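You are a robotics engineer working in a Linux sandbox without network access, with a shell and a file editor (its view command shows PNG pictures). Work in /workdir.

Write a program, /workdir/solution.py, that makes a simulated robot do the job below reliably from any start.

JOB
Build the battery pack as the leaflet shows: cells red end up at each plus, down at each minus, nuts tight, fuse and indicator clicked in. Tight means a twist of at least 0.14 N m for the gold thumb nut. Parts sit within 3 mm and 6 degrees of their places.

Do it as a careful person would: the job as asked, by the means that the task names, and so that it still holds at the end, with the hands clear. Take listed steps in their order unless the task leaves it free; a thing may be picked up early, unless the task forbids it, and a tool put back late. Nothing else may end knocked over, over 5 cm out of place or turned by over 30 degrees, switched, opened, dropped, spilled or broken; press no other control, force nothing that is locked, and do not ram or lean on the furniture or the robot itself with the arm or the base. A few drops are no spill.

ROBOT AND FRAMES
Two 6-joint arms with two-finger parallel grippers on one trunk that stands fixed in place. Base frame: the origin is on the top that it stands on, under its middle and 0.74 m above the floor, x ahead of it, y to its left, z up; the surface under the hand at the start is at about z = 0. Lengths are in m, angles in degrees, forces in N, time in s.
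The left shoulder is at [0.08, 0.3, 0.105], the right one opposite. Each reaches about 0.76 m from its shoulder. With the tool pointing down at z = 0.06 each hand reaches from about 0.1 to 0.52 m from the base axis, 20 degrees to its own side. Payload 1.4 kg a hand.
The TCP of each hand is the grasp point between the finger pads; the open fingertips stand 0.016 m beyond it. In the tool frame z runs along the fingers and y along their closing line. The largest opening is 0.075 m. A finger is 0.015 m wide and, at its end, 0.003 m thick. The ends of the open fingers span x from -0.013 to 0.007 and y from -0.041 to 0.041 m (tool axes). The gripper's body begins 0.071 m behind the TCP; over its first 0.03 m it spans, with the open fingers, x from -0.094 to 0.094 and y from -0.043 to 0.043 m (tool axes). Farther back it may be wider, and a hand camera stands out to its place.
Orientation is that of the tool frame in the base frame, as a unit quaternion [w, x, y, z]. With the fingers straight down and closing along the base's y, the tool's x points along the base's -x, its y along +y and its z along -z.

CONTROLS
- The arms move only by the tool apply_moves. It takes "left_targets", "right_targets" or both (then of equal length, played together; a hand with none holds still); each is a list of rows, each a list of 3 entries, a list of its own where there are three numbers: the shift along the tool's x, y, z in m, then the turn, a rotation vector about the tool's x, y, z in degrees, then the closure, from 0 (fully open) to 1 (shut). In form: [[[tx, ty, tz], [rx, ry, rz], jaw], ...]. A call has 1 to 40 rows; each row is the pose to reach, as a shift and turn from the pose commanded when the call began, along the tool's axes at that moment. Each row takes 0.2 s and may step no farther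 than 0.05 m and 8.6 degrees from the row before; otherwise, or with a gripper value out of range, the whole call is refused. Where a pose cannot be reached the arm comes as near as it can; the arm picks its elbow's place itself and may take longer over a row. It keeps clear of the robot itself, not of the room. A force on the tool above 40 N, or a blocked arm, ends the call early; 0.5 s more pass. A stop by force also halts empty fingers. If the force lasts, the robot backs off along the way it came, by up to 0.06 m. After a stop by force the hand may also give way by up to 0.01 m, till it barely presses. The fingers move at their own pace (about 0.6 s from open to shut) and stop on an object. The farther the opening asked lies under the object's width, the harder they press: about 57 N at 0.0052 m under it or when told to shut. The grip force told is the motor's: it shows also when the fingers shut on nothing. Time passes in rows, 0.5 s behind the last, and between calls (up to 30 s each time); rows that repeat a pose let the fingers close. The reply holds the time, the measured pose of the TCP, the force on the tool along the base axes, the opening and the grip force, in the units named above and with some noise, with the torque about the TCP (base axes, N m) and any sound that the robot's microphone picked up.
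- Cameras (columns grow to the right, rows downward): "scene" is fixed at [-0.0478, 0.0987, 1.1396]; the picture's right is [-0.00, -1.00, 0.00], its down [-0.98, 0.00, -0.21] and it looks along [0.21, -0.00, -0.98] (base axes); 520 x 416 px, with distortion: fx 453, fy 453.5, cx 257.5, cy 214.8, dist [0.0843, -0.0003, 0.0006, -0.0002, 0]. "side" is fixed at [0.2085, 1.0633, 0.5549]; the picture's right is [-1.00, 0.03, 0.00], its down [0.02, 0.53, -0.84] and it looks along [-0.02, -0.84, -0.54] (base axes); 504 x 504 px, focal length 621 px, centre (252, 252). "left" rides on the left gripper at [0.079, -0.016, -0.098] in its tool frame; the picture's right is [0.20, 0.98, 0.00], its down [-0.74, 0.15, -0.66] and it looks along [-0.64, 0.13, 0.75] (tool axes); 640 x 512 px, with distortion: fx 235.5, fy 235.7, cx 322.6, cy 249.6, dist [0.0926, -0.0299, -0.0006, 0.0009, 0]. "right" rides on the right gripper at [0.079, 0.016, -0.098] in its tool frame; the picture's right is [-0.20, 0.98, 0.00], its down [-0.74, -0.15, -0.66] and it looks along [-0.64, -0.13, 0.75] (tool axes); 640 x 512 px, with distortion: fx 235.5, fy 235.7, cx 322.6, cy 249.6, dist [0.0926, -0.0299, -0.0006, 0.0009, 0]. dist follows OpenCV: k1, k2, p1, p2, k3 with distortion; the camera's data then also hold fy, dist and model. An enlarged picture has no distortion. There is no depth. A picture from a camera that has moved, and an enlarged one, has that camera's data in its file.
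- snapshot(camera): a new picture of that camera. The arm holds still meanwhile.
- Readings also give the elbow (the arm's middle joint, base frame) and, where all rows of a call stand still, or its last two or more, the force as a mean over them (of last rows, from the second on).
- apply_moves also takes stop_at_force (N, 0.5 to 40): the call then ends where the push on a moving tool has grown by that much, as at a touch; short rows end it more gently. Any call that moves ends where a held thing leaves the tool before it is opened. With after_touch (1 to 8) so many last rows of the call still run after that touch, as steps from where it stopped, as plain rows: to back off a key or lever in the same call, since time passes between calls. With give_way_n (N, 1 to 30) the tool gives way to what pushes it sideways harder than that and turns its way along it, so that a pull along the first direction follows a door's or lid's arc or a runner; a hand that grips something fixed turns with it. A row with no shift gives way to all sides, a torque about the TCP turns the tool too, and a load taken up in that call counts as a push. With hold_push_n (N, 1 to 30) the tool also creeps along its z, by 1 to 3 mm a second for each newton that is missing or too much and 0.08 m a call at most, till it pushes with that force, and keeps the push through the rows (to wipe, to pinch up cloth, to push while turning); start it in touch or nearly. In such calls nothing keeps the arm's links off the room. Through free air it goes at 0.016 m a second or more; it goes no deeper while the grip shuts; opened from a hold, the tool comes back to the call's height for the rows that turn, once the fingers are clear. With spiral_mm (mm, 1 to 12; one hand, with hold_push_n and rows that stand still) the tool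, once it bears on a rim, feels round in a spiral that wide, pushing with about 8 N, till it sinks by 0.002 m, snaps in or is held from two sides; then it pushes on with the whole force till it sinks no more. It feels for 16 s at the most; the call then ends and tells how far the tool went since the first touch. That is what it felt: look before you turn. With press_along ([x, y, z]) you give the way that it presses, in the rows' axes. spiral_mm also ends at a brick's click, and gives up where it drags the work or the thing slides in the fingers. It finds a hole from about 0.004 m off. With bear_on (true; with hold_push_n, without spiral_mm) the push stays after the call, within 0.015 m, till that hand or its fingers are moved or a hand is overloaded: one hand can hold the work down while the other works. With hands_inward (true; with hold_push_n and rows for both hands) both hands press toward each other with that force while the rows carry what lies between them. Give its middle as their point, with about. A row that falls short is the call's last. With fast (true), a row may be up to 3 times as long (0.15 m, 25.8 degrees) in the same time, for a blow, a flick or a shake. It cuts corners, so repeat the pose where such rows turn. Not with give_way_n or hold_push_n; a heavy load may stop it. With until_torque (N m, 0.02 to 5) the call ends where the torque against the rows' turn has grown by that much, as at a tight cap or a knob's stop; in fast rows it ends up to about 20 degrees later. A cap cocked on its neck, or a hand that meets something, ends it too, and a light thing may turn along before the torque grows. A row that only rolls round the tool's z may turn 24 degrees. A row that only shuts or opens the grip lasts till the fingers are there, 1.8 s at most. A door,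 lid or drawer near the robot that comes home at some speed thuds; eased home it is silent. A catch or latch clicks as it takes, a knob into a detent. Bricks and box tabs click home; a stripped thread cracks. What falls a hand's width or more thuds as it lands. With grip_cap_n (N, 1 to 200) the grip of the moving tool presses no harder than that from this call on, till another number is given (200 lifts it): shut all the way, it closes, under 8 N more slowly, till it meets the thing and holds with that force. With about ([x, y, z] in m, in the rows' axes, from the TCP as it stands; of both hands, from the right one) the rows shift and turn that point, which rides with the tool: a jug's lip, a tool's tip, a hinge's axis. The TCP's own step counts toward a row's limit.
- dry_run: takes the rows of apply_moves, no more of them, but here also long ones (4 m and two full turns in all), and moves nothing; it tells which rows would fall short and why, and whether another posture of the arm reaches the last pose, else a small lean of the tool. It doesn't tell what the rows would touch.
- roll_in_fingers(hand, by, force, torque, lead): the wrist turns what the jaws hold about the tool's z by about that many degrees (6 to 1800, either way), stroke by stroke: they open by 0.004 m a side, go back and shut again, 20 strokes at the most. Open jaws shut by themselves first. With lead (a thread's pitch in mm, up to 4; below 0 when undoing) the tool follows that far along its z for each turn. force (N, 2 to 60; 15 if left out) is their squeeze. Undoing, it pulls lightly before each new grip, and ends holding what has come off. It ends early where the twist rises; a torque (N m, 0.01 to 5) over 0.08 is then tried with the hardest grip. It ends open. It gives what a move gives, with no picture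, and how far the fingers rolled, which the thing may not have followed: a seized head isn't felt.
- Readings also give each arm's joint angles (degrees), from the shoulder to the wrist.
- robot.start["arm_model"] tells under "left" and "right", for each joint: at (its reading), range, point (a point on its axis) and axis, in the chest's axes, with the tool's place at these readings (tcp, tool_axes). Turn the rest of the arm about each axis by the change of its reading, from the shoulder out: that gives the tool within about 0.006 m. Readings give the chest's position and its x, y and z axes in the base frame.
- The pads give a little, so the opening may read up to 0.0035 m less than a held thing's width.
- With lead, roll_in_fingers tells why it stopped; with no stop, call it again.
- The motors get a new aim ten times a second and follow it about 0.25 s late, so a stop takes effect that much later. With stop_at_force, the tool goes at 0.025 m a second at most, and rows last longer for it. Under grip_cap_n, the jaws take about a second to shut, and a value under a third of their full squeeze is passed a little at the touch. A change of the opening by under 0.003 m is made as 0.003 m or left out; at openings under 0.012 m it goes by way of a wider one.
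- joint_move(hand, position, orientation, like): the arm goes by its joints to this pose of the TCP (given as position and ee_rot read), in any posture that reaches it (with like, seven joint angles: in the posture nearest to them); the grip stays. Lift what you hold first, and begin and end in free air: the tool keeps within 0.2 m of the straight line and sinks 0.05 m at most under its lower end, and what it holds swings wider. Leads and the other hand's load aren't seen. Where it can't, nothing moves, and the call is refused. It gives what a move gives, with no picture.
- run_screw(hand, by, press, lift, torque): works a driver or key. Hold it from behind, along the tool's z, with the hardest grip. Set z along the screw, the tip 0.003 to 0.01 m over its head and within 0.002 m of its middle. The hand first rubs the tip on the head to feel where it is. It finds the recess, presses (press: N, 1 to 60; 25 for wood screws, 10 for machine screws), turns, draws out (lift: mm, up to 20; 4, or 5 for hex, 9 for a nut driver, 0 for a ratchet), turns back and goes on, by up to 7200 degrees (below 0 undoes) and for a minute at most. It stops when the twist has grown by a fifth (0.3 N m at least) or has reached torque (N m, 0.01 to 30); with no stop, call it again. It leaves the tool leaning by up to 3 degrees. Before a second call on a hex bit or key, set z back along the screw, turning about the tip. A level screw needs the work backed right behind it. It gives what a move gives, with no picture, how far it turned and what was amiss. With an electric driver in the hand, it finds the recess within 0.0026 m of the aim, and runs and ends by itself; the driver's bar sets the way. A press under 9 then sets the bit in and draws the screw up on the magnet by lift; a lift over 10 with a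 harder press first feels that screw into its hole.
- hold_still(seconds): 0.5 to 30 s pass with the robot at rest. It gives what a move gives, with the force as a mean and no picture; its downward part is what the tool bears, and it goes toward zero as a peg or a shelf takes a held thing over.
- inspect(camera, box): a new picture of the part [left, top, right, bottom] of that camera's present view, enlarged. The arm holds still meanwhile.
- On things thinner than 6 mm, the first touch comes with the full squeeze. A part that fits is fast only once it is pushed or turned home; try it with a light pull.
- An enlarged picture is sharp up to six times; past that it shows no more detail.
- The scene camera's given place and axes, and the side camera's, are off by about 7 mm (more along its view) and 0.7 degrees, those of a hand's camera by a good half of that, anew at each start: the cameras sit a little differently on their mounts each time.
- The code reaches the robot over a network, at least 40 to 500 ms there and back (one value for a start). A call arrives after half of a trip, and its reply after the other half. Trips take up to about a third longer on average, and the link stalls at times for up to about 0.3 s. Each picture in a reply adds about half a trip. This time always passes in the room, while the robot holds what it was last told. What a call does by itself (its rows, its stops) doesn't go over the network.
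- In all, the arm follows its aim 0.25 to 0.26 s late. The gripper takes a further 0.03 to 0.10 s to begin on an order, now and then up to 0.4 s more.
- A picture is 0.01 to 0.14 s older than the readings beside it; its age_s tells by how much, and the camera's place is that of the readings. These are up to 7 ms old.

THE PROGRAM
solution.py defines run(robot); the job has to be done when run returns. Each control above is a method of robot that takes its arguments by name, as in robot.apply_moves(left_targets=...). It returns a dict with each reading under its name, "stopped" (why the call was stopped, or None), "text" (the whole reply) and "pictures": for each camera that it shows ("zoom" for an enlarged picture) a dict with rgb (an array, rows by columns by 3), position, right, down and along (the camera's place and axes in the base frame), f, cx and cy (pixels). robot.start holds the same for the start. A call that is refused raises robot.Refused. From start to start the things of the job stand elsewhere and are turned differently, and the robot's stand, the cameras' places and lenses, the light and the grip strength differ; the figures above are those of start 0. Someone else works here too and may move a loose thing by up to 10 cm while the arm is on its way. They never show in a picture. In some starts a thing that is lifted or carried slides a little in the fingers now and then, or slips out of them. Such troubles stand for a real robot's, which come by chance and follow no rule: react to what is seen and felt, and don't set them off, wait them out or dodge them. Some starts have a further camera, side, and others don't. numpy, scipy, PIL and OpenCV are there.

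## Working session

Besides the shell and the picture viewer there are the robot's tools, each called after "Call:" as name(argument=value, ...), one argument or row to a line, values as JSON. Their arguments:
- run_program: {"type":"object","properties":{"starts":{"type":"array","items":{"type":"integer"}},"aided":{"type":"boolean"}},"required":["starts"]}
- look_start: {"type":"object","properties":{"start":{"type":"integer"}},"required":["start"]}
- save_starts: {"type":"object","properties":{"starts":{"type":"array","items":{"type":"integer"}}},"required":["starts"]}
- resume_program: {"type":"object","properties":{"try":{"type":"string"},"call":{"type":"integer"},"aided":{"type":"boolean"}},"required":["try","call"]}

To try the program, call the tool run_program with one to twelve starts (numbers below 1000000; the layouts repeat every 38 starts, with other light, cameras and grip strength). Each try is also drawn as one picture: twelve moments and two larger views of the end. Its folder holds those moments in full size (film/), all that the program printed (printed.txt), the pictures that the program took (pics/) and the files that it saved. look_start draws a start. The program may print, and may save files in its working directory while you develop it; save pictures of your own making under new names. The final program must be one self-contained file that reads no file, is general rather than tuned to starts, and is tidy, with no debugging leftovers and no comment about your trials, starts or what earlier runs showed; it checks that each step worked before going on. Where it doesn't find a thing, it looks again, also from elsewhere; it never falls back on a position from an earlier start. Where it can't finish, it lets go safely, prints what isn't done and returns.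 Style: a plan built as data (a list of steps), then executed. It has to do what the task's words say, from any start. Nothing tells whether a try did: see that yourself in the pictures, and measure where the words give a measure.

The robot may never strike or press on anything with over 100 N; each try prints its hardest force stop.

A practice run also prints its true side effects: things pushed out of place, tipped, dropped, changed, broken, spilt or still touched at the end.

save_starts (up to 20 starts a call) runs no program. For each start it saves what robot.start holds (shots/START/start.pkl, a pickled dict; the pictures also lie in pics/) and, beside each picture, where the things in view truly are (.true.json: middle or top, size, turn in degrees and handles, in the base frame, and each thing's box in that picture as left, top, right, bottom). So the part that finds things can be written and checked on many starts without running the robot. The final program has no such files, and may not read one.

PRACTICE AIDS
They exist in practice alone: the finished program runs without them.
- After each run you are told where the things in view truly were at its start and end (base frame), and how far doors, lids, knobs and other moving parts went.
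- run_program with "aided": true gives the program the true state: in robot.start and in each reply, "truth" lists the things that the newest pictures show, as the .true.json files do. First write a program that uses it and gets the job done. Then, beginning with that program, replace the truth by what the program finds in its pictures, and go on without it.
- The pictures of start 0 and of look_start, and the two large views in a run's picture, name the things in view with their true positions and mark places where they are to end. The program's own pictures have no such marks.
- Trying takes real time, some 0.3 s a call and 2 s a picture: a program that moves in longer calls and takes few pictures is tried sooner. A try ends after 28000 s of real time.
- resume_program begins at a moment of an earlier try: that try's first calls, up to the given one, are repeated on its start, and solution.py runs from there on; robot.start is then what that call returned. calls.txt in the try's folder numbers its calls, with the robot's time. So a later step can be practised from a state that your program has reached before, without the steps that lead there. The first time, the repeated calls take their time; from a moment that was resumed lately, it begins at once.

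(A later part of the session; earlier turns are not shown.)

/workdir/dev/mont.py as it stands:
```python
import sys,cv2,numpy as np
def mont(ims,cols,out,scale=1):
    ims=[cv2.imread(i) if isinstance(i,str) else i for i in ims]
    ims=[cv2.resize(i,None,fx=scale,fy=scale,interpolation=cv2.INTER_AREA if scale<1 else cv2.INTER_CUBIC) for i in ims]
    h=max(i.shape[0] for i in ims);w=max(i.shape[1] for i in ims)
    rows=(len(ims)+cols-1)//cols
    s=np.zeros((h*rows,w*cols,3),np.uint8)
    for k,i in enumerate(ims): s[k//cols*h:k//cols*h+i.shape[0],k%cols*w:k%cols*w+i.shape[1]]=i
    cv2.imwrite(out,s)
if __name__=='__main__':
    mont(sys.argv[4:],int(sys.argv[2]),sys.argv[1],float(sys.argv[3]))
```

```bash
cd /workdir && awk '/^c497 /{f=1} /^c529 /{f=0} f' runs/038_start19/log.txt | cut -c1-170; awk '/^c622 /{f=1} /^c705 /{f=0} f' runs/038_start19/log.txt | cut -c1-170; cd runs/038_start19; ls v0[56]*.jpg | tr '\n' ' '
```

```text
c497 t816     look l nut 0.79/40 d0.2 a0.3
c497 t816   plan nut [  53.51 -163.38   19.67] L+51@10 4.5 3s
c499 t822     look l nut 0.59/40 d0.0 a0.0
c500 t822     look l nut 0.80/26 d0.0 a0.1; bas 0.66/14 d0.0 a0.0; bri 0.13/28 d0.0 a0.0; nut 0.00/0 d0.0 a0.0
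c507 t831     look l nut 0.78/35 d0.1 a0.1; bas 0.52/15 d0.0 a0.0; bri 0.21/35 d0.0 a0.0; nut 0.00/0 d0.0 a0.0
c507 t831     doubt 17.5 0.94 F [0.2 0.  0.2]
c509 t837     look r nut 0.89/29 d1.5 a0.1; bas 0.87/382 d0.8 a0.3; bri 0.53/96 d0.0 a0.0; nut 0.00/0 d0.0 a0.0
c510 t837     look r nut 0.84/32 d0.1 a0.0; bas 0.85/376 d0.1 a0.1; bri 0.51/99 d0.0 a0.0; nut 0.00/0 d0.0 a0.0
c511 t840     creep 14.4 0.61 F [-0.6  0.   0.1]
c512 t841     creep 14.2 0.15 F [-0.4  0.1  0.5]
c513 t843     creep 10.9 0.46 F [-1.1  0.4  0.1]
c514 t844     creep 8.9 0.50 F [ 0.5 -0.7  1. ]
c515 t845     creep 8.5 1.97 F [-0.5 -0.2  1.2]
c516 t846     creep 8.1 2.01 F [0.2 1.2 2.7]
c517 t846     look r nut 0.79/34 d1.0 a0.1; bas 0.85/385 d0.1 a0.0; bri 0.50/94 d0.0 a0.0; nut 0.00/0 d0.0 a0.0
c517 t846     seen 8.7 1.87 F [0.2 1.2 2.7]
c521 t851     look l nut 0.75/35 d0.0 a0.0; bas 0.43/16 d0.0 a0.0; bri 0.15/37 d0.0 a0.0; nut 0.00/0 d0.0 a0.0
c521 t851     doubt 16.6 0.55 F [ 0.7 -0.2 -0.3]
c522 t854     creep 17.4 2.32 F [ 0.5 -1.  -0.2]
c523 t855     creep 13.0 0.75 F [ 0.3 -0.7  0.4]
c524 t857     creep 12.1 0.57 F [-0.7 -0.2 -0.6]
c525 t858     creep 9.7 0.46 F [ 0.6 -0.5 -0.2]
c526 t859     creep 8.9 0.58 F [0.2 0.7 0.3]
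c527 t860     creep 8.7 1.06 F [0.4 0.7 0.9]
c528 t860     look r nut 0.72/35 d0.4 a0.1; bas 0.88/372 d0.2 a0.0; bri 0.49/92 d0.0 a0.0; nut 0.00/0 d0.0 a0.0
c528 t860     seen 8.8 1.05 F [0.4 0.7 0.9]
c532 t866     look l nut 0.66/34 d0.1 a0.4; bas 0.43/16 d0.0 a0.0; bri 0.18/37 d0.0 a0.0; nut 0.00/0 d0.0 a0.0
c532 t866     doubt 18.1 0.54 F [ 0.1 -0.6 -0.4]
c533 t868     creep 18.7 2.45 F [ 1.2 -1.3  0.2]
c534 t870     creep 14.9 0.59 F [-0.2 -0.8 -0.2]
c535 t871     creep 11.3 0.22 F [ 0.5 -0.8 -0.3]
c536 t872     creep 10.7 0.36 F [-0.1 -0.7 -0.4]
c537 t873     creep 10.1 0.76 F [ 0.   0.  -0.2]
c538 t875     creep 8.5 0.98 F [-0.4  1.2  0.4]
c539 t875     look r nut 0.80/33 d0.4 a0.1; bas 0.87/376 d0.1 a0.0; bri 0.50/94 d0.0 a0.0; nut 0.00/0 d0.0 a0.0
c539 t875     seen 8.7 0.91 F [-0.4  1.2  0.4]
c541 t877     look l nut 0.73/35 d0.0 a0.0; bas 0.39/16 d0.0 a0.0; bri 0.14/36 d0.0 a0.0; nut 0.00/0 d0.0 a0.0
c541 t877     doubt 16.4 0.52 F [-0.4 -0.3 -1.4]
c542 t880     creep 17.8 0.96 F [-0.1  0.6  0.1]
c543 t881     creep 17.0 1.82 F [-0.2 -1.3  0.4]
c544 t882     creep 14.3 1.24 F [-0.3 -0.5 -0.3]
c545 t884     creep 11.3 1.15 F [ 0.8 -0.5 -0.1]
c546 t885     creep 11.0 0.52 F [0.  0.4 0.1]
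c547 t886     creep 10.8 0.61 F [ 0.   0.8 -0.4]
c548 t887     creep 10.3 0.22 F [ 0.1 -0.2  0. ]
c549 t888     creep 9.3 1.80 F [ 0.2 -1.   1.1]
c550 t888     look r nut 0.77/34 d0.2 a0.1; bas 0.86/375 d0.1 a0.0; bri 0.53/92 d0.0 a0.0; nut 0.00/0 d0.0 a0.0
c550 t888     seen 9.3 1.79 F [ 0.2 -1.   1.1]
c553 t892     look l nut 0.72/35 d0.0 a0.0; bas 0.36/17 d0.0 a0.0; bri 0.09/36 d0.0 a0.0; nut 0.00/0 d0.0 a0.0
c553 t892     doubt 16.9 0.52 F [-0.3 -1.8 -0.3]
c554 t895     creep 19.0 1.14 F [-0.2 -0.8  0.2]
c555 t896     creep 15.0 0.99 F [ 0.2 -0.6  1.1]
c556 t897     creep 13.2 2.05 F [-1.5  0.3  0.2]
c557 t899     creep 10.8 0.93 F [-0.1  0.9  0.2]
c558 t900     creep 10.7 0.35 F [-0.2 -0.8  0.1]
c559 t901     creep 10.5 0.73 F [-0.3  0.8 -0.3]
c560 t902     creep 8.8 0.67 F [0.3 0.  0.2]
c561 t902     look r nut 0.78/33 d0.2 a0.0; bas 0.85/376 d0.1 a0.0; bri 0.49/95 d0.0 a0.0; nut 0.00/0 d0.0 a0.0
c561 t902     seen 8.9 0.71 F [0.3 0.  0.2]
c565 t907     look l nut 0.77/35 d0.0 a0.0; bas 0.48/15 d0.0 a0.0; bri 0.15/35 d0.0 a0.0; nut 0.00/0 d0.0 a0.0
c565 t907     doubt 19.2 0.51 F [ 0.7  0.3 -0.3]
c566 t910     creep 19.6 2.15 F [ 0.6 -0.7  0. ]
c567 t911     creep 15.6 0.52 F [ 0.4 -0.5 -0.5]
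c568 t912     creep 15.2 0.55 F [-0.7 -0.4  0.1]
c569 t914     creep 12.1 0.13 F [ 0.5  0.2 -0.6]
c570 t915     creep 10.6 0.24 F [-0.3  1.4 -0.9]
c571 t916     creep 8.9 1.33 F [ 0.8  0.1 -0.1]
c572 t918     creep 8.9 1.95 F [0.2 0.3 0.6]
c573 t918     look r nut 0.77/34 d0.2 a0.0; bas 0.84/387 d0.0 a0.0; bri 0.51/94 d0.0 a0.0; nut 0.00/0 d0.0 a0.0
c573 t918     seen 8.7 1.82 F [0.2 0.3 0.6]
c577 t922     look l nut 0.75/35 d0.0 a0.0; bas 0.41/15 d0.0 a0.0; bri 0.18/37 d0.0 a0.0; nut 0.00/0 d0.0 a0.0
c577 t922     doubt 17.6 0.51 F [ 0.6 -0.9 -0.3]
c578 t925     creep 17.2 2.88 F [ 0.4 -0.7  0.4]
c579 t926     creep 15.3 3.42 F [ 0.3 -0.4 -0.8]
c580 t928     creep 14.1 1.49 F [ 0.3 -0.3  0.1]
c581 t929     creep 11.7 1.17 F [0.5 0.2 0.1]
c582 t930     creep 11.3 1.21 F [-0.6 -0.5  0.2]
c583 t932     creep 8.8 1.90 F [-0.4 -0.9 -0.1]
c584 t932     look r nut 0.74/33 d0.4 a0.0; bas 0.85/386 d0.0 a0.0; bri 0.51/91 d0.0 a0.0; nut 0.00/0 d0.0 a0.0
c584 t932     seen 9.0 1.67 F [-0.4 -0.9 -0.1]
c588 t936     look l nut 0.75/35 d0.0 a0.0; bas 0.38/16 d0.0 a0.0; bri 0.14/37 d0.0 a0.0; nut 0.00/0 d0.0 a0.0
c588 t936     doubt 17.4 0.50 F [-0.1 -1.3  0.7]
c589 t939     creep 15.5 2.39 F [ 0.9 -2.3  0. ]
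c590 t940     creep 13.8 0.84 F [ 0.7 -1.2  0.1]
c591 t942     creep 13.2 1.43 F [ 0.6  0.6 -0.3]
c592 t943     creep 11.0 1.74 F [-0.4  0.9  0.6]
c593 t944     creep 9.8 1.59 F [-0.7 -0.1  1. ]
c594 t946     creep 8.3 1.59 F [-0.4  0.4  0.4]
c595 t946     look r nut 0.76/33 d0.3 a0.0; bas 0.86/381 d0.0 a0.0; bri 0.53/96 d0.0 a0.0; nut 0.00/0 d0.0 a0.0
c595 t946     seen 8.5 1.45 F [-0.4  0.4  0.4]
c596 t948 >>> nut 2 on its stud: the nut does not go in
c600 t954   plan nut [212.32 -81.33 122.  ] L+51@10 4.3 3s
c603 t962     look l nut 0.82/53 d0.3 a0.5
c604 t962     look l nut 0.82/25 d0.0 a0.0; bas 0.86/14 d0.0 a0.0; nut 0.00/0 d0.0 a0.0
c612 t972     look l nut 0.82/48 d0.2 a0.2; bas 0.46/16 d0.0 a0.0; bri 0.23/36 d0.0 a0.0; nut 0.00/0 d0.0 a0.0
c612 t972     doubt 16.8 0.53 F [ 0.6 -0.4 -0.2]
c614 t977     look r nut 0.89/52 d1.1 a0.1; bas 0.92/408 d0.4 a0.1; bri 0.67/115 d0.6 a0.2; nut 0.00/0 d0.0 a0.0
c615 t977     look r nut 0.90/58 d0.2 a0.1; bas 0.92/445 d0.2 a0.0; bri 0.94/114 d5.1 a1.2; nut 0.00/0 d0.0 a0.0
c616 t981     creep 7.8 2.65 F [ 0.2 -0.9  0.4]
c617 t982     creep 7.7 0.61 F [-0.2 -0.4  0.3]
c618 t983     creep 7.6 1.20 F [-0.1 -0.5  1.6]
c619 t985     creep 7.1 3.24 F [0.1 0.1 1.5]
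c620 t986     creep 7.0 3.19 F [-0.6  0.4  1.5]
c621 t987     down 7.0 3.13 F [ 0.  -0.2  1.3]
c622 t988     down 6.8 3.49 F [-0.2  0.7  3.7]
c623 t988     look r nut 0.88/56 d0.7 a0.2; bas 0.90/477 d4.0 a0.7; bri 1.00/111 d3.0 a1.1; nut 0.00/0 d0.0 a0.0
c623 t988     seen 7.2 2.05 F [-0.2  0.7  3.7]
c628 t998     look r nut 0.90/78 d0.9 a0.6; bas 0.95/457 d0.2 a0.5; bri 0.97/154 d0.3 a0.2; nut 0.00/0 d0.0 a0.0
c628 t998     home 8.2 0.56 F [ 0.1  0.8 -0.7]
c633 t1013     look r bas 0.88/249 d1.6 a0.3; bri 0.98/226 d1.5 a0.2; nut 0.87/70 d1.8 a0.3
c635 t1015     look r bas 0.77/197 d0.4 a0.1; bri 0.98/165 d0.2 a0.2; nut 0.80/93 d0.3 a0.1
c644 t1032     look r bas 0.77/110 d19.4 a0.5; bri 0.27/118 d0.0 a0.0; nut 0.08/53 d0.0 a0.0
c644 t1032     stroke 240 h 6.42 [0.13] r tilt 0
c647 t1039 >>> nut 2 on its stud: the fingers shut to 1 mm on the nut
c663 t1054   find base dark scene 0.76@0.21,-0.01 0.76@0.21,-0.01 0.76@0.21,-0.01 0.22@0.04,0.16
c663 t1054   find nut bright scene 0.16@0.24,0.32 0.00@0.25,0.32 -0.04@0.26,0.33 -0.04@0.24,0.33
c663 t1054   find nut dark scene -0.04@0.47,-0.10 -0.04@0.28,-0.25 -0.04@0.47,-0.11 -0.04@0.30,-0.30
c663 t1054   found ['base'] missing ['nut']
c674 t1072   find nut bright scene 0.16@0.24,0.32 0.00@0.25,0.32 0.00@0.23,0.31 -0.04@0.26,0.33
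c674 t1072   find nut dark scene -0.04@0.47,-0.10 -0.04@0.28,-0.25 -0.04@0.47,-0.11 -0.04@0.30,-0.30
c674 t1072   found [] missing ['nut']
c683 t1072   find nut yellow left 0.22@0.33,0.20 0.20@0.33,0.20 0.17@0.26,0.32 0.15@0.26,0.32
c683 t1072   find nut bright left 0.25@0.26,0.31 0.22@0.29,0.31 0.20@0.29,0.31 0.19@0.24,0.32
c683 t1072   find nut dark left 0.32@0.25,-0.54 0.31@0.25,0.20 0.30@0.25,-0.54 0.30@0.24,-0.53
c683 t1072   found [] missing ['nut']
c692 t1072   find nut bright right 0.30@0.24,0.28 0.00@0.26,0.33 0.00@0.21,0.17 -0.04@0.21,0.16
c692 t1072   find nut dark right 0.55@0.33,0.20 0.53@0.33,0.19 0.53@0.33,0.19 0.52@0.33,0.19
c692 t1072   found [] missing ['nut']
c701 t1072   find nut yellow side 0.89@0.38,0.35 -0.04@0.37,0.34 -0.04@0.37,0.34 -0.04@0.38,0.34
c701 t1072   found ['nut'] missing []
c704 t1110   find nut dark left 0.46@0.33,0.31 0.32@0.33,0.31 0.28@0.32,0.31 0.23@0.33,0.32
c704 t1110   found [] missing ['nut']
c704 t1110 >>> nut 2 on its stud: the nut is not where it was
c718 t1119   find nut bright scene 0.00@0.25,0.32 -0.04@0.26,0.33 -0.04@0.24,0.33 -0.04@0.25,0.31
c718 t1119   find nut dark scene 0.55@0.25,0.32 0.14@0.12,0.22 0.12@0.12,0.22 0.12@0.12,0.21
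c718 t1119   found [] missing ['nut']
c729 t1133   find nut bright scene 0.00@0.25,0.32 0.00@0.34,-0.40 -0.04@0.26,0.33 -0.04@0.24,0.33
c729 t1133   find nut dark scene 0.55@0.25,0.32 0.14@0.12,0.22 0.12@0.12,0.22 0.12@0.12,0.21
c729 t1133   found [] missing ['nut']
c738 t1133   find nut yellow left 0.26@0.26,0.32 0.25@0.33,0.20 0.13@0.27,0.31 0.11@0.26,0.32
c738 t1133   find nut bright left 0.18@0.24,0.24 0.14@0.01,-0.40 0.14@0.02,-0.41 0.14@0.03,-0.03
c738 t1133   find nut dark left 0.29@0.25,0.21 0.26@0.24,0.20 0.19@0.25,0.20 0.16@0.25,0.21
c738 t1133   found [] missing ['nut']
c747 t1133   find nut bright right 0.65@0.18,0.09 0.44@0.18,0.08 0.36@0.18,0.09 0.33@0.19,0.09
c747 t1133   find nut dark right 0.33@0.45,0.01 0.31@0.29,0.20 0.30@0.44,0.01 0.29@0.44,0.03
c747 t1133   found [] missing ['nut']
c756 t1133   find nut yellow side 0.91@0.38,0.35 0.30@0.25,0.23 0.17@0.25,0.23 0.00@0.26,0.23
c756 t1133   found ['nut'] missing []
c759 t1171   find nut bright left 0.50@0.33,0.31 0.50@0.34,0.31 0.00@0.33,0.32 -0.04@0.34,0.31
c759 t1171   found [] missing ['nut']
c759 t1171 >>> nut 2 on its stud: the nut is not where it was
c773 t1180   find nut bright scene 0.00@0.25,0.32 -0.04@0.26,0.33 -0.04@0.25,0.31 -0.04@0.24,0.33
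c773 t1180   find nut dark scene 0.15@0.12,0.22 0.11@0.12,0.21 0.11@0.12,0.22 -0.04@0.25,0.32
c773 t1180   found [] missing ['nut']
c784 t1194   find nut bright scene 0.00@0.25,0.32 0.00@0.23,-0.28 -0.04@0.26,0.33 -0.04@0.25,0.31
c784 t1194   find nut dark scene 0.15@0.12,0.22 0.11@0.12,0.21 0.11@0.12,0.22 -0.04@0.25,0.32
c784 t1194   found [] missing ['nut']
c793 t1194   find nut yellow left 0.29@0.25,0.28 0.29@0.25,0.29 0.25@0.25,0.28 0.20@0.28,0.32
c793 t1194   find nut bright left 0.44@0.25,0.31 0.24@0.29,0.31 0.21@0.24,0.32 0.12@0.30,0.32
c793 t1194   find nut dark left 0.29@0.24,0.20 0.24@0.25,0.30 0.22@0.25,0.31 0.19@0.25,0.20
c793 t1194   found [] missing ['nut']
c802 t1194   find nut yellow right 0.26@0.29,0.20 0.25@0.30,0.20 0.24@0.29,0.20 0.23@0.30,0.20
c802 t1194   find nut bright right 0.37@0.23,0.29 0.35@0.24,0.28 0.27@0.24,0.28 0.18@0.24,0.27
c802 t1194   find nut dark right 0.30@0.45,0.07 0.30@0.43,0.07 0.30@0.44,0.03 0.29@0.44,-0.05
c802 t1194   found [] missing ['nut']
c811 t1194   find nut yellow side 0.82@0.37,0.34 0.67@0.24,0.21 0.42@0.23,0.21 0.41@0.24,0.20
c811 t1194   found ['nut'] missing []
c814 t1230   find nut bright left 0.36@0.29,0.32 0.23@0.29,0.32 0.08@0.31,0.31 0.00@0.30,0.32
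c814 t1230   find nut dark left 0.43@0.33,0.31 0.42@0.33,0.31 0.30@0.33,0.32 0.29@0.33,0.32
c814 t1230   found [] missing ['nut']
c814 t1230 >>> nut 2 on its stud: the nut is not where it was
c828 t1241   find nut bright scene 0.16@0.24,0.32 0.00@0.25,0.32 -0.04@0.26,0.33 -0.04@0.24,0.33
c828 t1241   find nut dark scene 0.25@0.26,0.32 0.04@0.26,0.31 -0.04@0.25,0.32 -0.04@0.25,0.32
c828 t1241   found [] missing ['nut']
c839 t1255   find nut bright scene 0.16@0.24,0.32 0.00@0.25,0.32 0.00@0.23,-0.28 -0.04@0.26,0.33
c839 t1255   find nut dark scene 0.25@0.26,0.32 0.04@0.26,0.31 -0.04@0.25,0.32 -0.04@0.25,0.32
c839 t1255   found [] missing ['nut']
c848 t1255   find nut bright left 0.28@0.25,0.31 0.25@0.26,0.31 0.24@0.29,0.31 0.22@0.29,0.31
c848 t1255   find nut dark left 0.35@0.24,0.20 0.30@0.24,0.20 0.28@0.25,0.32 0.24@0.25,0.30
c848 t1255   found [] missing ['nut']
c857 t1255   find nut bright right 0.39@0.23,0.29 0.32@0.25,0.28 0.00@0.26,0.33 0.00@0.21,0.17
c857 t1255   find nut dark right 0.31@0.45,0.04 0.29@0.44,0.03 0.29@0.44,0.01 0.27@0.44,-0.04
c857 t1255   found [] missing ['nut']
c866 t1255   find nut yellow side 0.91@0.38,0.34 -0.04@0.37,0.33 -0.04@0.36,0.34 -0.04@0.37,0.33
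c866 t1255   found ['nut'] missing []
c869 t1293   found [] missing ['nut']
c869 t1293 >>> nut 2 on its stud: the nut is not where it was
c883 t1301   find nut bright scene 0.16@0.24,0.32 0.00@0.25,0.32 -0.04@0.26,0.33 -0.04@0.24,0.33
c883 t1301   find nut dark scene 0.22@0.26,0.32 0.15@0.12,0.22 0.13@0.12,0.22 0.11@0.12,0.21
c883 t1301   found [] missing ['nut']
c894 t1315   find nut bright scene 0.16@0.24,0.32 0.00@0.25,0.32 0.00@0.23,-0.28 -0.04@0.26,0.33
c894 t1315   find nut dark scene 0.26@0.05,-0.01 0.22@0.26,0.32 0.15@0.12,0.22 0.13@0.12,0.22
c894 t1315   found [] missing ['nut']
c903 t1315   find nut yellow left 0.31@0.24,0.19 0.26@0.24,0.20 -0.01@0.26,0.20 -0.04@0.25,0.20
c903 t1315   find nut bright left 0.35@0.23,0.31 0.32@0.25,0.32 0.25@0.29,0.31 0.20@0.24,0.32
c903 t1315   find nut dark left 0.44@0.30,-0.54 0.43@0.30,-0.54 0.42@0.29,-0.55 0.40@0.31,-0.57
c903 t1315   found [] missing ['nut']
c912 t1315   find nut yellow right 0.53@0.33,0.20 0.50@0.33,0.19 0.48@0.33,0.20 0.43@0.32,0.19
c912 t1315   find nut bright right 0.37@0.23,0.29 0.33@0.24,0.27 0.18@0.24,0.26 0.00@0.26,0.33
c912 t1315   find nut dark right 0.33@0.14,0.18 0.32@0.44,-0.00 0.30@0.45,0.03 0.29@0.46,0.00
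c912 t1315   found [] missing ['nut']
c921 t1315   find nut yellow side 0.86@0.37,0.34 -0.04@0.37,0.33 -0.04@0.36,0.33 -0.04@0.38,0.33
c921 t1315   found ['nut'] missing []
c924 t1356   find nut bright left 0.32@0.33,0.29 0.28@0.34,0.32 0.25@0.33,0.31 0.23@0.33,0.31
c924 t1356   found [] missing ['nut']
c924 t1356 >>> nut 2 on its stud: the nut is not where it was
c938 t1366   find nut bright scene 0.00@0.25,0.32 -0.04@0.26,0.33 -0.04@0.25,0.31 -0.04@0.24,0.33
c938 t1366   find nut dark scene 0.18@0.12,0.23 0.14@0.12,0.22 0.13@0.12,0.21 -0.04@0.25,0.32
c938 t1366   found [] missing ['nut']
c949 t1380   find nut bright scene 0.00@0.25,0.32 0.00@0.23,-0.28 -0.04@0.26,0.33 -0.04@0.25,0.31
c949 t1380   find nut dark scene 0.18@0.12,0.23 0.14@0.12,0.22 0.13@0.12,0.21 -0.04@0.25,0.32
c949 t1380   found [] missing ['nut']
c958 t1380   find nut bright left 0.31@0.26,0.31 0.27@0.24,0.32 0.23@0.01,0.01 0.22@0.26,0.31
c958 t1380   find nut dark left 0.33@0.25,0.20 0.33@0.45,-0.09 0.24@0.25,0.30 0.24@0.25,0.32
c958 t1380   found [] missing ['nut']
c967 t1380   find nut bright right 0.34@0.26,0.27 0.27@0.24,0.29 0.11@0.10,0.45 0.00@0.26,0.33
c967 t1380   find nut dark right 0.30@0.44,0.03 0.28@0.46,-0.01 0.28@0.44,0.00 0.25@0.46,-0.07
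c967 t1380   found [] missing ['nut']
c976 t1380   find nut yellow side 0.95@0.37,0.34 -0.04@0.37,0.33 -0.04@0.36,0.33 -0.04@0.38,0.33
c976 t1380   found ['nut'] missing []
c979 t1419   find nut bright left 0.41@0.33,0.29 0.33@0.33,0.28 0.31@0.33,0.29 0.27@0.33,0.31
c979 t1419   found [] missing ['nut']
c979 t1419 >>> nut 2 on its stud: the nut is not where it was
c979 t1419 >>> gave up: the nut is not where it was
c979 t1419 >>> not done: nut 2 on its stud; both nuts tight; fuse clicked in; indicator clicked in
c984 t1428 END real 1317
c622 t988     down 6.8 3.49 F [-0.2  0.7  3.7]
c623 t988     look r nut 0.88/56 d0.7 a0.2; bas 0.90/477 d4.0 a0.7; bri 1.00/111 d3.0 a1.1; nut 0.00/0 d0.0 a0.0
c623 t988     seen 7.2 2.05 F [-0.2  0.7  3.7]
c628 t998     look r nut 0.90/78 d0.9 a0.6; bas 0.95/457 d0.2 a0.5; bri 0.97/154 d0.3 a0.2; nut 0.00/0 d0.0 a0.0
c628 t998     home 8.2 0.56 F [ 0.1  0.8 -0.7]
c633 t1013     look r bas 0.88/249 d1.6 a0.3; bri 0.98/226 d1.5 a0.2; nut 0.87/70 d1.8 a0.3
c635 t1015     look r bas 0.77/197 d0.4 a0.1; bri 0.98/165 d0.2 a0.2; nut 0.80/93 d0.3 a0.1
c644 t1032     look r bas 0.77/110 d19.4 a0.5; bri 0.27/118 d0.0 a0.0; nut 0.08/53 d0.0 a0.0
c644 t1032     stroke 240 h 6.42 [0.13] r tilt 0
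c647 t1039 >>> nut 2 on its stud: the fingers shut to 1 mm on the nut
c663 t1054   find base dark scene 0.76@0.21,-0.01 0.76@0.21,-0.01 0.76@0.21,-0.01 0.22@0.04,0.16
c663 t1054   find nut bright scene 0.16@0.24,0.32 0.00@0.25,0.32 -0.04@0.26,0.33 -0.04@0.24,0.33
c663 t1054   find nut dark scene -0.04@0.47,-0.10 -0.04@0.28,-0.25 -0.04@0.47,-0.11 -0.04@0.30,-0.30
c663 t1054   found ['base'] missing ['nut']
c674 t1072   find nut bright scene 0.16@0.24,0.32 0.00@0.25,0.32 0.00@0.23,0.31 -0.04@0.26,0.33
c674 t1072   find nut dark scene -0.04@0.47,-0.10 -0.04@0.28,-0.25 -0.04@0.47,-0.11 -0.04@0.30,-0.30
c674 t1072   found [] missing ['nut']
c683 t1072   find nut yellow left 0.22@0.33,0.20 0.20@0.33,0.20 0.17@0.26,0.32 0.15@0.26,0.32
c683 t1072   find nut bright left 0.25@0.26,0.31 0.22@0.29,0.31 0.20@0.29,0.31 0.19@0.24,0.32
c683 t1072   find nut dark left 0.32@0.25,-0.54 0.31@0.25,0.20 0.30@0.25,-0.54 0.30@0.24,-0.53
c683 t1072   found [] missing ['nut']
c692 t1072   find nut bright right 0.30@0.24,0.28 0.00@0.26,0.33 0.00@0.21,0.17 -0.04@0.21,0.16
c692 t1072   find nut dark right 0.55@0.33,0.20 0.53@0.33,0.19 0.53@0.33,0.19 0.52@0.33,0.19
c692 t1072   found [] missing ['nut']
c701 t1072   find nut yellow side 0.89@0.38,0.35 -0.04@0.37,0.34 -0.04@0.37,0.34 -0.04@0.38,0.34
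c701 t1072   found ['nut'] missing []
c704 t1110   find nut dark left 0.46@0.33,0.31 0.32@0.33,0.31 0.28@0.32,0.31 0.23@0.33,0.32
c704 t1110   found [] missing ['nut']
c704 t1110 >>> nut 2 on its stud: the nut is not where it was
c718 t1119   find nut bright scene 0.00@0.25,0.32 -0.04@0.26,0.33 -0.04@0.24,0.33 -0.04@0.25,0.31
c718 t1119   find nut dark scene 0.55@0.25,0.32 0.14@0.12,0.22 0.12@0.12,0.22 0.12@0.12,0.21
c718 t1119   found [] missing ['nut']
c729 t1133   find nut bright scene 0.00@0.25,0.32 0.00@0.34,-0.40 -0.04@0.26,0.33 -0.04@0.24,0.33
c729 t1133   find nut dark scene 0.55@0.25,0.32 0.14@0.12,0.22 0.12@0.12,0.22 0.12@0.12,0.21
c729 t1133   found [] missing ['nut']
c738 t1133   find nut yellow left 0.26@0.26,0.32 0.25@0.33,0.20 0.13@0.27,0.31 0.11@0.26,0.32
c738 t1133   find nut bright left 0.18@0.24,0.24 0.14@0.01,-0.40 0.14@0.02,-0.41 0.14@0.03,-0.03
c738 t1133   find nut dark left 0.29@0.25,0.21 0.26@0.24,0.20 0.19@0.25,0.20 0.16@0.25,0.21
c738 t1133   found [] missing ['nut']
c747 t1133   find nut bright right 0.65@0.18,0.09 0.44@0.18,0.08 0.36@0.18,0.09 0.33@0.19,0.09
c747 t1133   find nut dark right 0.33@0.45,0.01 0.31@0.29,0.20 0.30@0.44,0.01 0.29@0.44,0.03
c747 t1133   found [] missing ['nut']
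c756 t1133   find nut yellow side 0.91@0.38,0.35 0.30@0.25,0.23 0.17@0.25,0.23 0.00@0.26,0.23
c756 t1133   found ['nut'] missing []
c759 t1171   find nut bright left 0.50@0.33,0.31 0.50@0.34,0.31 0.00@0.33,0.32 -0.04@0.34,0.31
c759 t1171   found [] missing ['nut']
c759 t1171 >>> nut 2 on its stud: the nut is not where it was
c773 t1180   find nut bright scene 0.00@0.25,0.32 -0.04@0.26,0.33 -0.04@0.25,0.31 -0.04@0.24,0.33
c773 t1180   find nut dark scene 0.15@0.12,0.22 0.11@0.12,0.21 0.11@0.12,0.22 -0.04@0.25,0.32
c773 t1180   found [] missing ['nut']
c784 t1194   find nut bright scene 0.00@0.25,0.32 0.00@0.23,-0.28 -0.04@0.26,0.33 -0.04@0.25,0.31
c784 t1194   find nut dark scene 0.15@0.12,0.22 0.11@0.12,0.21 0.11@0.12,0.22 -0.04@0.25,0.32
c784 t1194   found [] missing ['nut']
c793 t1194   find nut yellow left 0.29@0.25,0.28 0.29@0.25,0.29 0.25@0.25,0.28 0.20@0.28,0.32
c793 t1194   find nut bright left 0.44@0.25,0.31 0.24@0.29,0.31 0.21@0.24,0.32 0.12@0.30,0.32
c793 t1194   find nut dark left 0.29@0.24,0.20 0.24@0.25,0.30 0.22@0.25,0.31 0.19@0.25,0.20
c793 t1194   found [] missing ['nut']
c802 t1194   find nut yellow right 0.26@0.29,0.20 0.25@0.30,0.20 0.24@0.29,0.20 0.23@0.30,0.20
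c802 t1194   find nut bright right 0.37@0.23,0.29 0.35@0.24,0.28 0.27@0.24,0.28 0.18@0.24,0.27
c802 t1194   find nut dark right 0.30@0.45,0.07 0.30@0.43,0.07 0.30@0.44,0.03 0.29@0.44,-0.05
c802 t1194   found [] missing ['nut']
c811 t1194   find nut yellow side 0.82@0.37,0.34 0.67@0.24,0.21 0.42@0.23,0.21 0.41@0.24,0.20
c811 t1194   found ['nut'] missing []
c814 t1230   find nut bright left 0.36@0.29,0.32 0.23@0.29,0.32 0.08@0.31,0.31 0.00@0.30,0.32
c814 t1230   find nut dark left 0.43@0.33,0.31 0.42@0.33,0.31 0.30@0.33,0.32 0.29@0.33,0.32
c814 t1230   found [] missing ['nut']
c814 t1230 >>> nut 2 on its stud: the nut is not where it was
c828 t1241   find nut bright scene 0.16@0.24,0.32 0.00@0.25,0.32 -0.04@0.26,0.33 -0.04@0.24,0.33
c828 t1241   find nut dark scene 0.25@0.26,0.32 0.04@0.26,0.31 -0.04@0.25,0.32 -0.04@0.25,0.32
c828 t1241   found [] missing ['nut']
c839 t1255   find nut bright scene 0.16@0.24,0.32 0.00@0.25,0.32 0.00@0.23,-0.28 -0.04@0.26,0.33
c839 t1255   find nut dark scene 0.25@0.26,0.32 0.04@0.26,0.31 -0.04@0.25,0.32 -0.04@0.25,0.32
c839 t1255   found [] missing ['nut']
c848 t1255   find nut bright left 0.28@0.25,0.31 0.25@0.26,0.31 0.24@0.29,0.31 0.22@0.29,0.31
c848 t1255   find nut dark left 0.35@0.24,0.20 0.30@0.24,0.20 0.28@0.25,0.32 0.24@0.25,0.30
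c848 t1255   found [] missing ['nut']
c857 t1255   find nut bright right 0.39@0.23,0.29 0.32@0.25,0.28 0.00@0.26,0.33 0.00@0.21,0.17
c857 t1255   find nut dark right 0.31@0.45,0.04 0.29@0.44,0.03 0.29@0.44,0.01 0.27@0.44,-0.04
c857 t1255   found [] missing ['nut']
c866 t1255   find nut yellow side 0.91@0.38,0.34 -0.04@0.37,0.33 -0.04@0.36,0.34 -0.04@0.37,0.33
c866 t1255   found ['nut'] missing []
c869 t1293   found [] missing ['nut']
c869 t1293 >>> nut 2 on its stud: the nut is not where it was
c883 t1301   find nut bright scene 0.16@0.24,0.32 0.00@0.25,0.32 -0.04@0.26,0.33 -0.04@0.24,0.33
c883 t1301   find nut dark scene 0.22@0.26,0.32 0.15@0.12,0.22 0.13@0.12,0.22 0.11@0.12,0.21
c883 t1301   found [] missing ['nut']
c894 t1315   find nut bright scene 0.16@0.24,0.32 0.00@0.25,0.32 0.00@0.23,-0.28 -0.04@0.26,0.33
c894 t1315   find nut dark scene 0.26@0.05,-0.01 0.22@0.26,0.32 0.15@0.12,0.22 0.13@0.12,0.22
c894 t1315   found [] missing ['nut']
c903 t1315   find nut yellow left 0.31@0.24,0.19 0.26@0.24,0.20 -0.01@0.26,0.20 -0.04@0.25,0.20
c903 t1315   find nut bright left 0.35@0.23,0.31 0.32@0.25,0.32 0.25@0.29,0.31 0.20@0.24,0.32
c903 t1315   find nut dark left 0.44@0.30,-0.54 0.43@0.30,-0.54 0.42@0.29,-0.55 0.40@0.31,-0.57
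c903 t1315   found [] missing ['nut']
c912 t1315   find nut yellow right 0.53@0.33,0.20 0.50@0.33,0.19 0.48@0.33,0.20 0.43@0.32,0.19
c912 t1315   find nut bright right 0.37@0.23,0.29 0.33@0.24,0.27 0.18@0.24,0.26 0.00@0.26,0.33
c912 t1315   find nut dark right 0.33@0.14,0.18 0.32@0.44,-0.00 0.30@0.45,0.03 0.29@0.46,0.00
c912 t1315   found [] missing ['nut']
c921 t1315   find nut yellow side 0.86@0.37,0.34 -0.04@0.37,0.33 -0.04@0.36,0.33 -0.04@0.38,0.33
c921 t1315   found ['nut'] missing []
c924 t1356   find nut bright left 0.32@0.33,0.29 0.28@0.34,0.32 0.25@0.33,0.31 0.23@0.33,0.31
c924 t1356   found [] missing ['nut']
c924 t1356 >>> nut 2 on its stud: the nut is not where it was
c938 t1366   find nut bright scene 0.00@0.25,0.32 -0.04@0.26,0.33 -0.04@0.25,0.31 -0.04@0.24,0.33
c938 t1366   find nut dark scene 0.18@0.12,0.23 0.14@0.12,0.22 0.13@0.12,0.21 -0.04@0.25,0.32
c938 t1366   found [] missing ['nut']
c949 t1380   find nut bright scene 0.00@0.25,0.32 0.00@0.23,-0.28 -0.04@0.26,0.33 -0.04@0.25,0.31
c949 t1380   find nut dark scene 0.18@0.12,0.23 0.14@0.12,0.22 0.13@0.12,0.21 -0.04@0.25,0.32
c949 t1380   found [] missing ['nut']
c958 t1380   find nut bright left 0.31@0.26,0.31 0.27@0.24,0.32 0.23@0.01,0.01 0.22@0.26,0.31
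c958 t1380   find nut dark left 0.33@0.25,0.20 0.33@0.45,-0.09 0.24@0.25,0.30 0.24@0.25,0.32
c958 t1380   found [] missing ['nut']
c967 t1380   find nut bright right 0.34@0.26,0.27 0.27@0.24,0.29 0.11@0.10,0.45 0.00@0.26,0.33
c967 t1380   find nut dark right 0.30@0.44,0.03 0.28@0.46,-0.01 0.28@0.44,0.00 0.25@0.46,-0.07
c967 t1380   found [] missing ['nut']
c976 t1380   find nut yellow side 0.95@0.37,0.34 -0.04@0.37,0.33 -0.04@0.36,0.33 -0.04@0.38,0.33
c976 t1380   found ['nut'] missing []
c979 t1419   find nut bright left 0.41@0.33,0.29 0.33@0.33,0.28 0.31@0.33,0.29 0.27@0.33,0.31
c979 t1419   found [] missing ['nut']
c979 t1419 >>> nut 2 on its stud: the nut is not where it was
c979 t1419 >>> gave up: the nut is not where it was
c979 t1419 >>> not done: nut 2 on its stud; both nuts tight; fuse clicked in; indicator clicked in
c984 t1428 END real 1317
v0500.jpg v0507.jpg v0509.jpg v0510.jpg v0517.jpg v0521.jpg v0528.jpg v0532.jpg v0539.jpg v0541.jpg v0550.jpg v0553.jpg v0561.jpg v0565.jpg v0573.jpg v0577.jpg v0584.jpg v0588.jpg v0595.jpg v0603.jpg v0604.jpg v0612.jpg v0614.jpg v0615.jpg v0623.jpg v0628.jpg v0633.jpg v0635.jpg v0644.jpg 
```

```bash
cd /workdir/runs/038_start19 && python3 ../../dev/mont.py ../../view/m.png 3 0.8 v0486.jpg v0500.jpg v0510.jpg v0623.jpg v0635.jpg v0644.jpg; grep -E "^c(399|40[0-9]|41[0-9]|47[0-9]|48[0-9]) .*look" log.txt | cut -c1-150
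```

```text
c399 t622     look r nut 0.86/57 d3.5 a1.1; bas 0.79/38 d1.1 a1.6; bri 0.96/190 d0.0 a0.2; cel 0.00/0 d0.0 a0.0
c403 t636     look l bas 0.85/180 d1.1 a0.2; bri 0.78/195 d0.1 a0.1; nut 0.86/52 d2.0 a0.7
c405 t639     look l bas 0.93/99 d0.1 a0.0; bri 0.92/152 d0.1 a0.1; nut 0.86/95 d0.6 a0.7
c414 t654     look l bas 0.93/91 d0.8 a0.1; bri 0.94/146 d0.4 a0.1; nut 0.89/95 d0.3 a0.6
c477 t763     look l bas 0.91/103 d0.2 a0.0; bri 0.91/151 d0.1 a0.0; nut 0.91/93 d0.1 a0.0
c486 t779     look l bas 0.92/106 d0.1 a0.0; bri 0.84/144 d0.2 a0.2; nut 0.91/93 d0.2 a0.1
```

View /workdir/view/m.png

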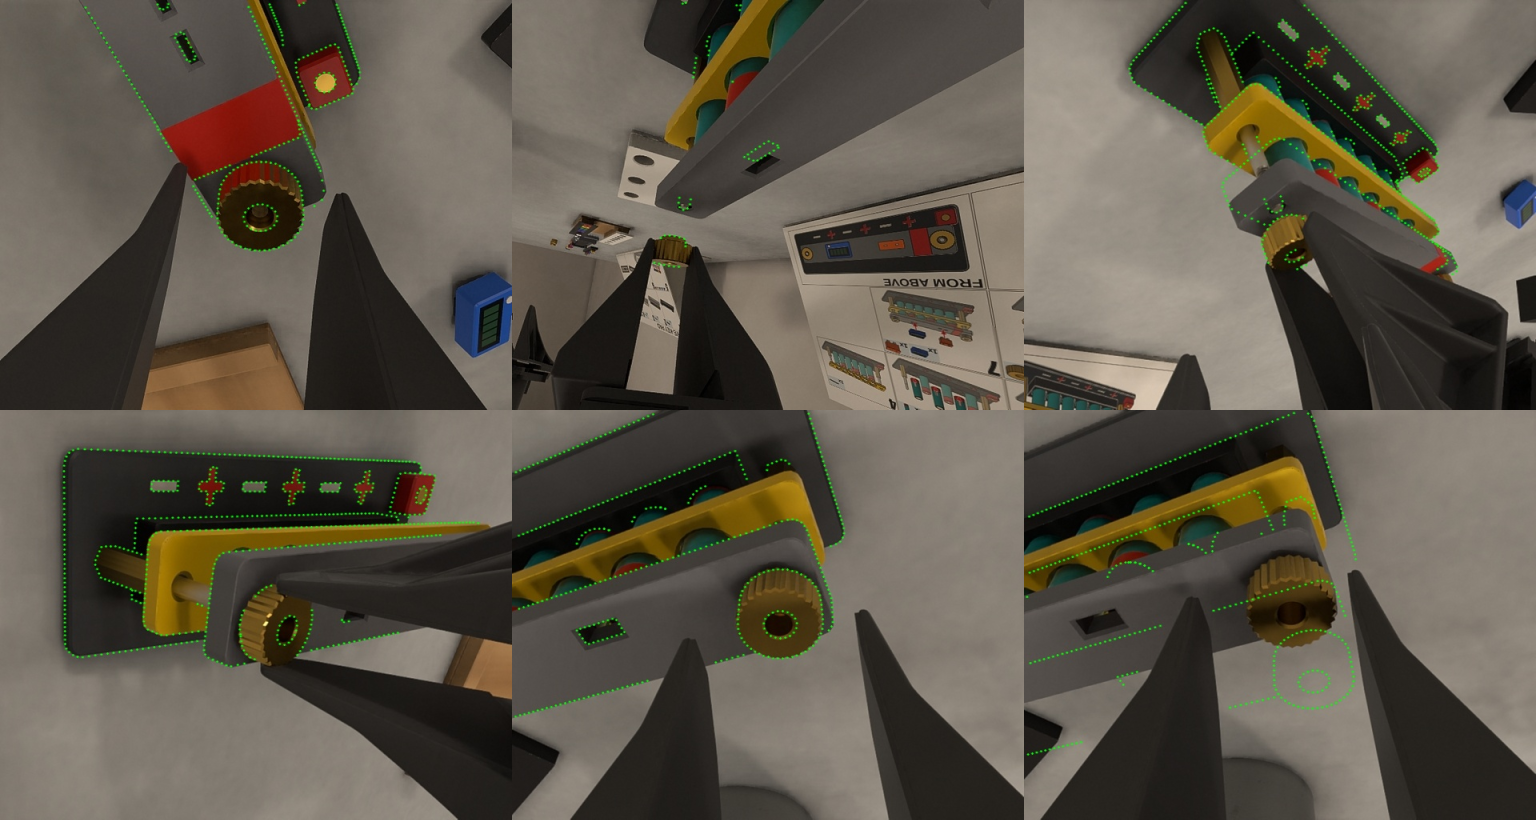

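```bash
cd /workdir && python3 dev/mont.py view/m.png 3 0.8 runs/038_start3/v0334.jpg runs/038_start3/v0341.jpg runs/038_start3/f0398.jpg; ls runs/038_start10/film runs/038_start3/film | tr '\n' ' '; sed -n '/^def pinch/,/^@lru_cache/p' src/c_parts.py
```

```text
runs/038_start10/film: 00_0s.png 01_45s.png 02_83s.png 03_105s.png 04_133s.png 05_187s.png 06_241s.png 07_351s.png 08_442s.png 09_548s.png 10_753s.png 11_829s.png  runs/038_start3/film: 00_0s.png 01_36s.png 02_62s.png 03_96s.png 04_121s.png 05_153s.png 06_191s.png 07_242s.png 08_303s.png 09_417s.png 10_540s.png 11_662s.png def pinch(point, yaw, tilt, width, cost=0.0, depth=8.0):
    """The grip at a point of a part, with the fingertips so deep beyond it."""
    return Grip(at(*point, rot(Z, yaw) @ rot(Y, tilt) @ DOWN) @ at(0, 0, depth - 16), width * MM, depth * MM, cost)


class Kind:
    """A sort of thing: its shape, the turns that leave it the same, how it can be held and how it can lie."""

    def __init__(self, name, shape, same_after=360, grips=(), lying=((X, 0),)):
        self.name, self.shape, self.grips = name, shape, list(grips)
        self.round = same_after < 90
        self.twins = spin(Z, np.arange(0, 360, same_after))
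        self.skin = np.vstack([solid.skin(0.006) for solid in shape.solids]) if grips else None
        self.rests = []
        for axis, deg in lying:
            R = rot(axis, deg)
            self.rests.append(pose(-np.r_[(R @ shape.middle)[:2], (shape.corners @ R[2]).min()], R))


def base_kind():
    solids = [block(0, 0, 2.1, PLATE_TOP - 0.1, 196, 68, "dark", 5, 0.7),
              block(0, 0, PLATE_TOP, POCKET_RIM, 139.8, 27.7, "any"),
              block(-88, -22, PLATE_TOP, 17.8, 15.7, 15.7, "red", 1.5, 0.5)]
    for x in STUDS:
        solids += [turned(x, 0, [(PLATE_TOP, 6), (POST_TOP, 6)], "gold", 6),
                   turned(x, 0, [(POST_TOP, 3), (STUD_TOP - 2, 3), (STUD_TOP, 1.9)], "any", 16)]
    mouths = [ring(x, 0, POCKET_RIM, 10.6) for x in POCKETS]
    marks = [Mark(mouth, "dark") for mouth in mouths]
    marks += [Mark(ring(x, 0, PLATE_TOP + 0.1, 5), "bright", mouth) for x, mouth in zip(POCKETS, mouths)]
    marks += [Mark(plus_sign(x, -24, PLATE_TOP, 12.4, 3.15), "red") for x in POCKETS[::2]]
    marks += [Mark(oblong(x, -24, PLATE_TOP, 12.4, 3.2), "bright") for x in POCKETS[1::2]]
    return Kind("base", Shape(solids, marks + [Mark(ring(-88, -22, 17.9, 3.5), "bright")]))


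def cell_kind():
    shape = Shape([turned(0, 0, [(0, 8.2), (0.8, 9), (52, 9)], "teal", 32),
                   turned(0, 0, [(52, 9.03), (64.2, 9.03), (CELL_LENGTH, 8.2)], "red", 32)],
                  [Mark(ring(0, 0, CELL_LENGTH, 3.95), "any")])
    grips = [pinch((0, 0, z), 0, axial + tilt, 18, abs(tilt) / 30)
             for z, axial in ((57.5, 0), (7.5, 180)) for tilt in (0, 15, -15, 30, -30, 45, -45)]
    grips += [pinch((0, 0, 32.5), 0, tilt, 18, 0.5 + abs(abs(tilt) - 90) / 60)
              for tilt in (90, -90, 60, -60, 120, -120)]
    return Kind("cell", shape, 15, grips, [(X, 0), (X, 180), (X, 90)])


def bar_grips(yaws, tilts):
    return [pinch((x, 0, 5.5), yaw, tilt, 30, abs(x) / 50 + abs(90 - abs(90 - abs(tilt))) / 30, 4.0 - 2.5 * abs(math.sin(math.radians(tilt))))
            for x in (0, -25, 25, -45, 45, -72, 72) for yaw in yaws for tilt in tilts]


BAR_TILTS = (0, 15, -15, 30, -30, 45, -45, 60)


def spacer_kind():
    holes = [(x, 9.85) for x in POCKETS] + [(x, 3.9) for x in STUDS]
    marks = [Mark(ring(x, 0, 0, r), "hole", ring(x, 0, 7.3, r)) for x, r in holes]
    return Kind("spacer", Shape([block(0, 0, 0, 8, 184, 30, "yellow", 4.2, 0.5)], marks), 180, bar_grips([0], BAR_TILTS))


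def bridge_kind():
    top = BRIDGE_HEIGHT
    solids = [block(0, 0, 0, top, 184, 30, "any", 4, 0.4), block(-64, 0, 0, top + 0.1, 15.7, 30.1, "red")]
    marks = [Mark(ring(x, 0, top - 0.8, 3.6), "dark") for x in STUDS]
    marks += [Mark(oblong(FUSE_X + dx, 0, top - 0.8, 6.4, 2.1), "dark") for dx in (-6, 6)]
    marks += [Mark(oblong(INDICATOR_X, 5, top - 0.8, 12.4, 5.3), "dark")]
    grips = bar_grips([0, 180], BAR_TILTS + (180, 150, -150))
    return Kind("bridge", Shape(solids, marks), 360, grips, [(X, 0), (X, 180)])


def nut_kind():
    shape = Shape([turned(0, 0, [(4.5, 10.26), (13, 10.26)], "gold"), turned(0, 0, [(0, 6.5), (4.5, 6.5)], "gold")],
                  [Mark(ring(0, 0, 13, 4.0), "any")])
    grips = [pinch((0, 0, 8.5), 0, axial + tilt, 20.8, abs(tilt) / 15, 5 - abs(tilt) / 15)
             for axial in (0, 180) for tilt in (0, 10, -10, 20, -20, 30, -30, 45, -45)]
    grips += [pinch((0, 0, 8.5), 0, tilt, 20.8, 4, 2) for tilt in (65, -65, 90, -90, 115, -115)]
    return Kind("nut", shape, 15, grips, [(X, 0), (X, 180), (X, 90), (X, 50)])


def fuse_kind():
    solids = [block(0, 0, FUSE_PINS, 21.5, 23.8, 8.4, "orange"), block(0, 0, 21.5, 24, 25.6, 9.5, "orange")]
    solids += [Solid(np.vstack([oblong(x, 0, FUSE_PINS, 5, 1.8), oblong(x, 0, 0.8, 5, 1.8), oblong(x, 0, 0, 3.4, 0.9)]),
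                     "any") for x in (-6, 6)]
    grips = [pinch((0, 0, 15), 90, sign * tilt, 24.5, abs(tilt) / 45, 6 if tilt < 30 else -0.5 if sign < 0 else 0.5)
             for tilt in (0, 20, 40, 47, 55, 62, 70, 80, 90, 100, 112, 125) for sign in (1, -1) if tilt or sign > 0]
    return Kind("fuse", Shape(solids), 180, grips, [(X, 88), (Y, 90), (X, 180)])


def indicator_kind():
    plug = Solid(np.vstack([oblong(0, 5, INDICATOR_PLUG, 12, 4.9), oblong(0, 5, 0.8, 12, 4.9), oblong(0, 5, 0, 11, 4)]), "dark")
    solids = [block(0, 0, INDICATOR_PLUG + 0.2, 20, 36, 21.9, "blue", 2, 0.6), plug]
    marks = [Mark(oblong(0, 2.2, 20.2, 30, 13), "dark"), Mark(ring(12, -7.4, 20.6, 2.0), "bright")]
    grips = [pinch((0, 0, 14), yaw, tilt, 36, abs(90 - abs(90 - abs(tilt))) / 30, 5 - 3 * abs(math.sin(math.radians(tilt))))
             for yaw in (90, -90) for tilt in (0, 15, -15, 30, -30, 45, -45, 60, -60, 90, -90, 135, -135, 180)]
    return Kind("indicator", Shape(solids, marks), 360, grips, [(X, 23), (X, 180), (X, 90), (X, -90)])


def leaflet_kind():
    def patch(left, right, low, high, cue):
        return Mark(on_leaflet(oblong((left + right) / 2, (low + high) / 2, 0, right - left, high - low)), cue)

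    sheet = patch(-210, 210, 0, 297, "any")
    stand = Solid(np.vstack([sheet.outline / MM, [[-210, 200, 0], [210, 200, 0]]]), "none")
    return Kind("leaflet", Shape([stand], [sheet, patch(8, 193, 12.7, 76, "dark"), patch(111, 146, 33.1, 54.3, "any"),
                                           patch(54, 78.5, 38.6, 49.3, "orange"), patch(34, 47, 30, 59, "red")]))


def on_leaflet(points):
    """Points on the leaflet's sloping sheet, from their places across it and up it."""
    return np.asarray(points, float) @ rot(X, 58.5).T


LEAFLET = leaflet_kind()
TRAY = Kind("cell tray", Shape([block(0, 0, 0, 16, 144, 88, "none", 3)], [Mark(oblong(0, 0, 16, 144, 88, 3), "bright")]), 180)
HOLDER = Kind("fuse holder", Shape([block(0, 0, 0, 10, 96, 32, "dark", 2)]), 180)
REST = Kind("rest", Shape([block(0, 0, 0, 6, 132, 104, "none")] + [block(x, 0, 0, 16, 16, 104, "none") for x in (-58, 58)]), 180)
BASE, CELL, SPACER, BRIDGE = base_kind(), cell_kind(), spacer_kind(), bridge_kind()
NUT, FUSE, INDICATOR = nut_kind(), fuse_kind(), indicator_kind()

# A finger's cross-sections: z, its far x, its near x, its thickness.
FINGER = [(16.4, -4.5, 6.5, 3.1), (-10, -30, 6.5, 6.85), (-42, -56, 7, 18.4), (-62, -90, 8, 26)]
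CAMERA_MOUNTS = {"left": at(78.65, -16.25, -97.55, rot_of(np.radians([-34.37, -27.96, 74.69]))),
                 "right": at(78.6, 16.3, -98.45, rot_of(np.radians([-29.50, -36.25, 96.79])))}


@lru_cache(maxsize=None)
```

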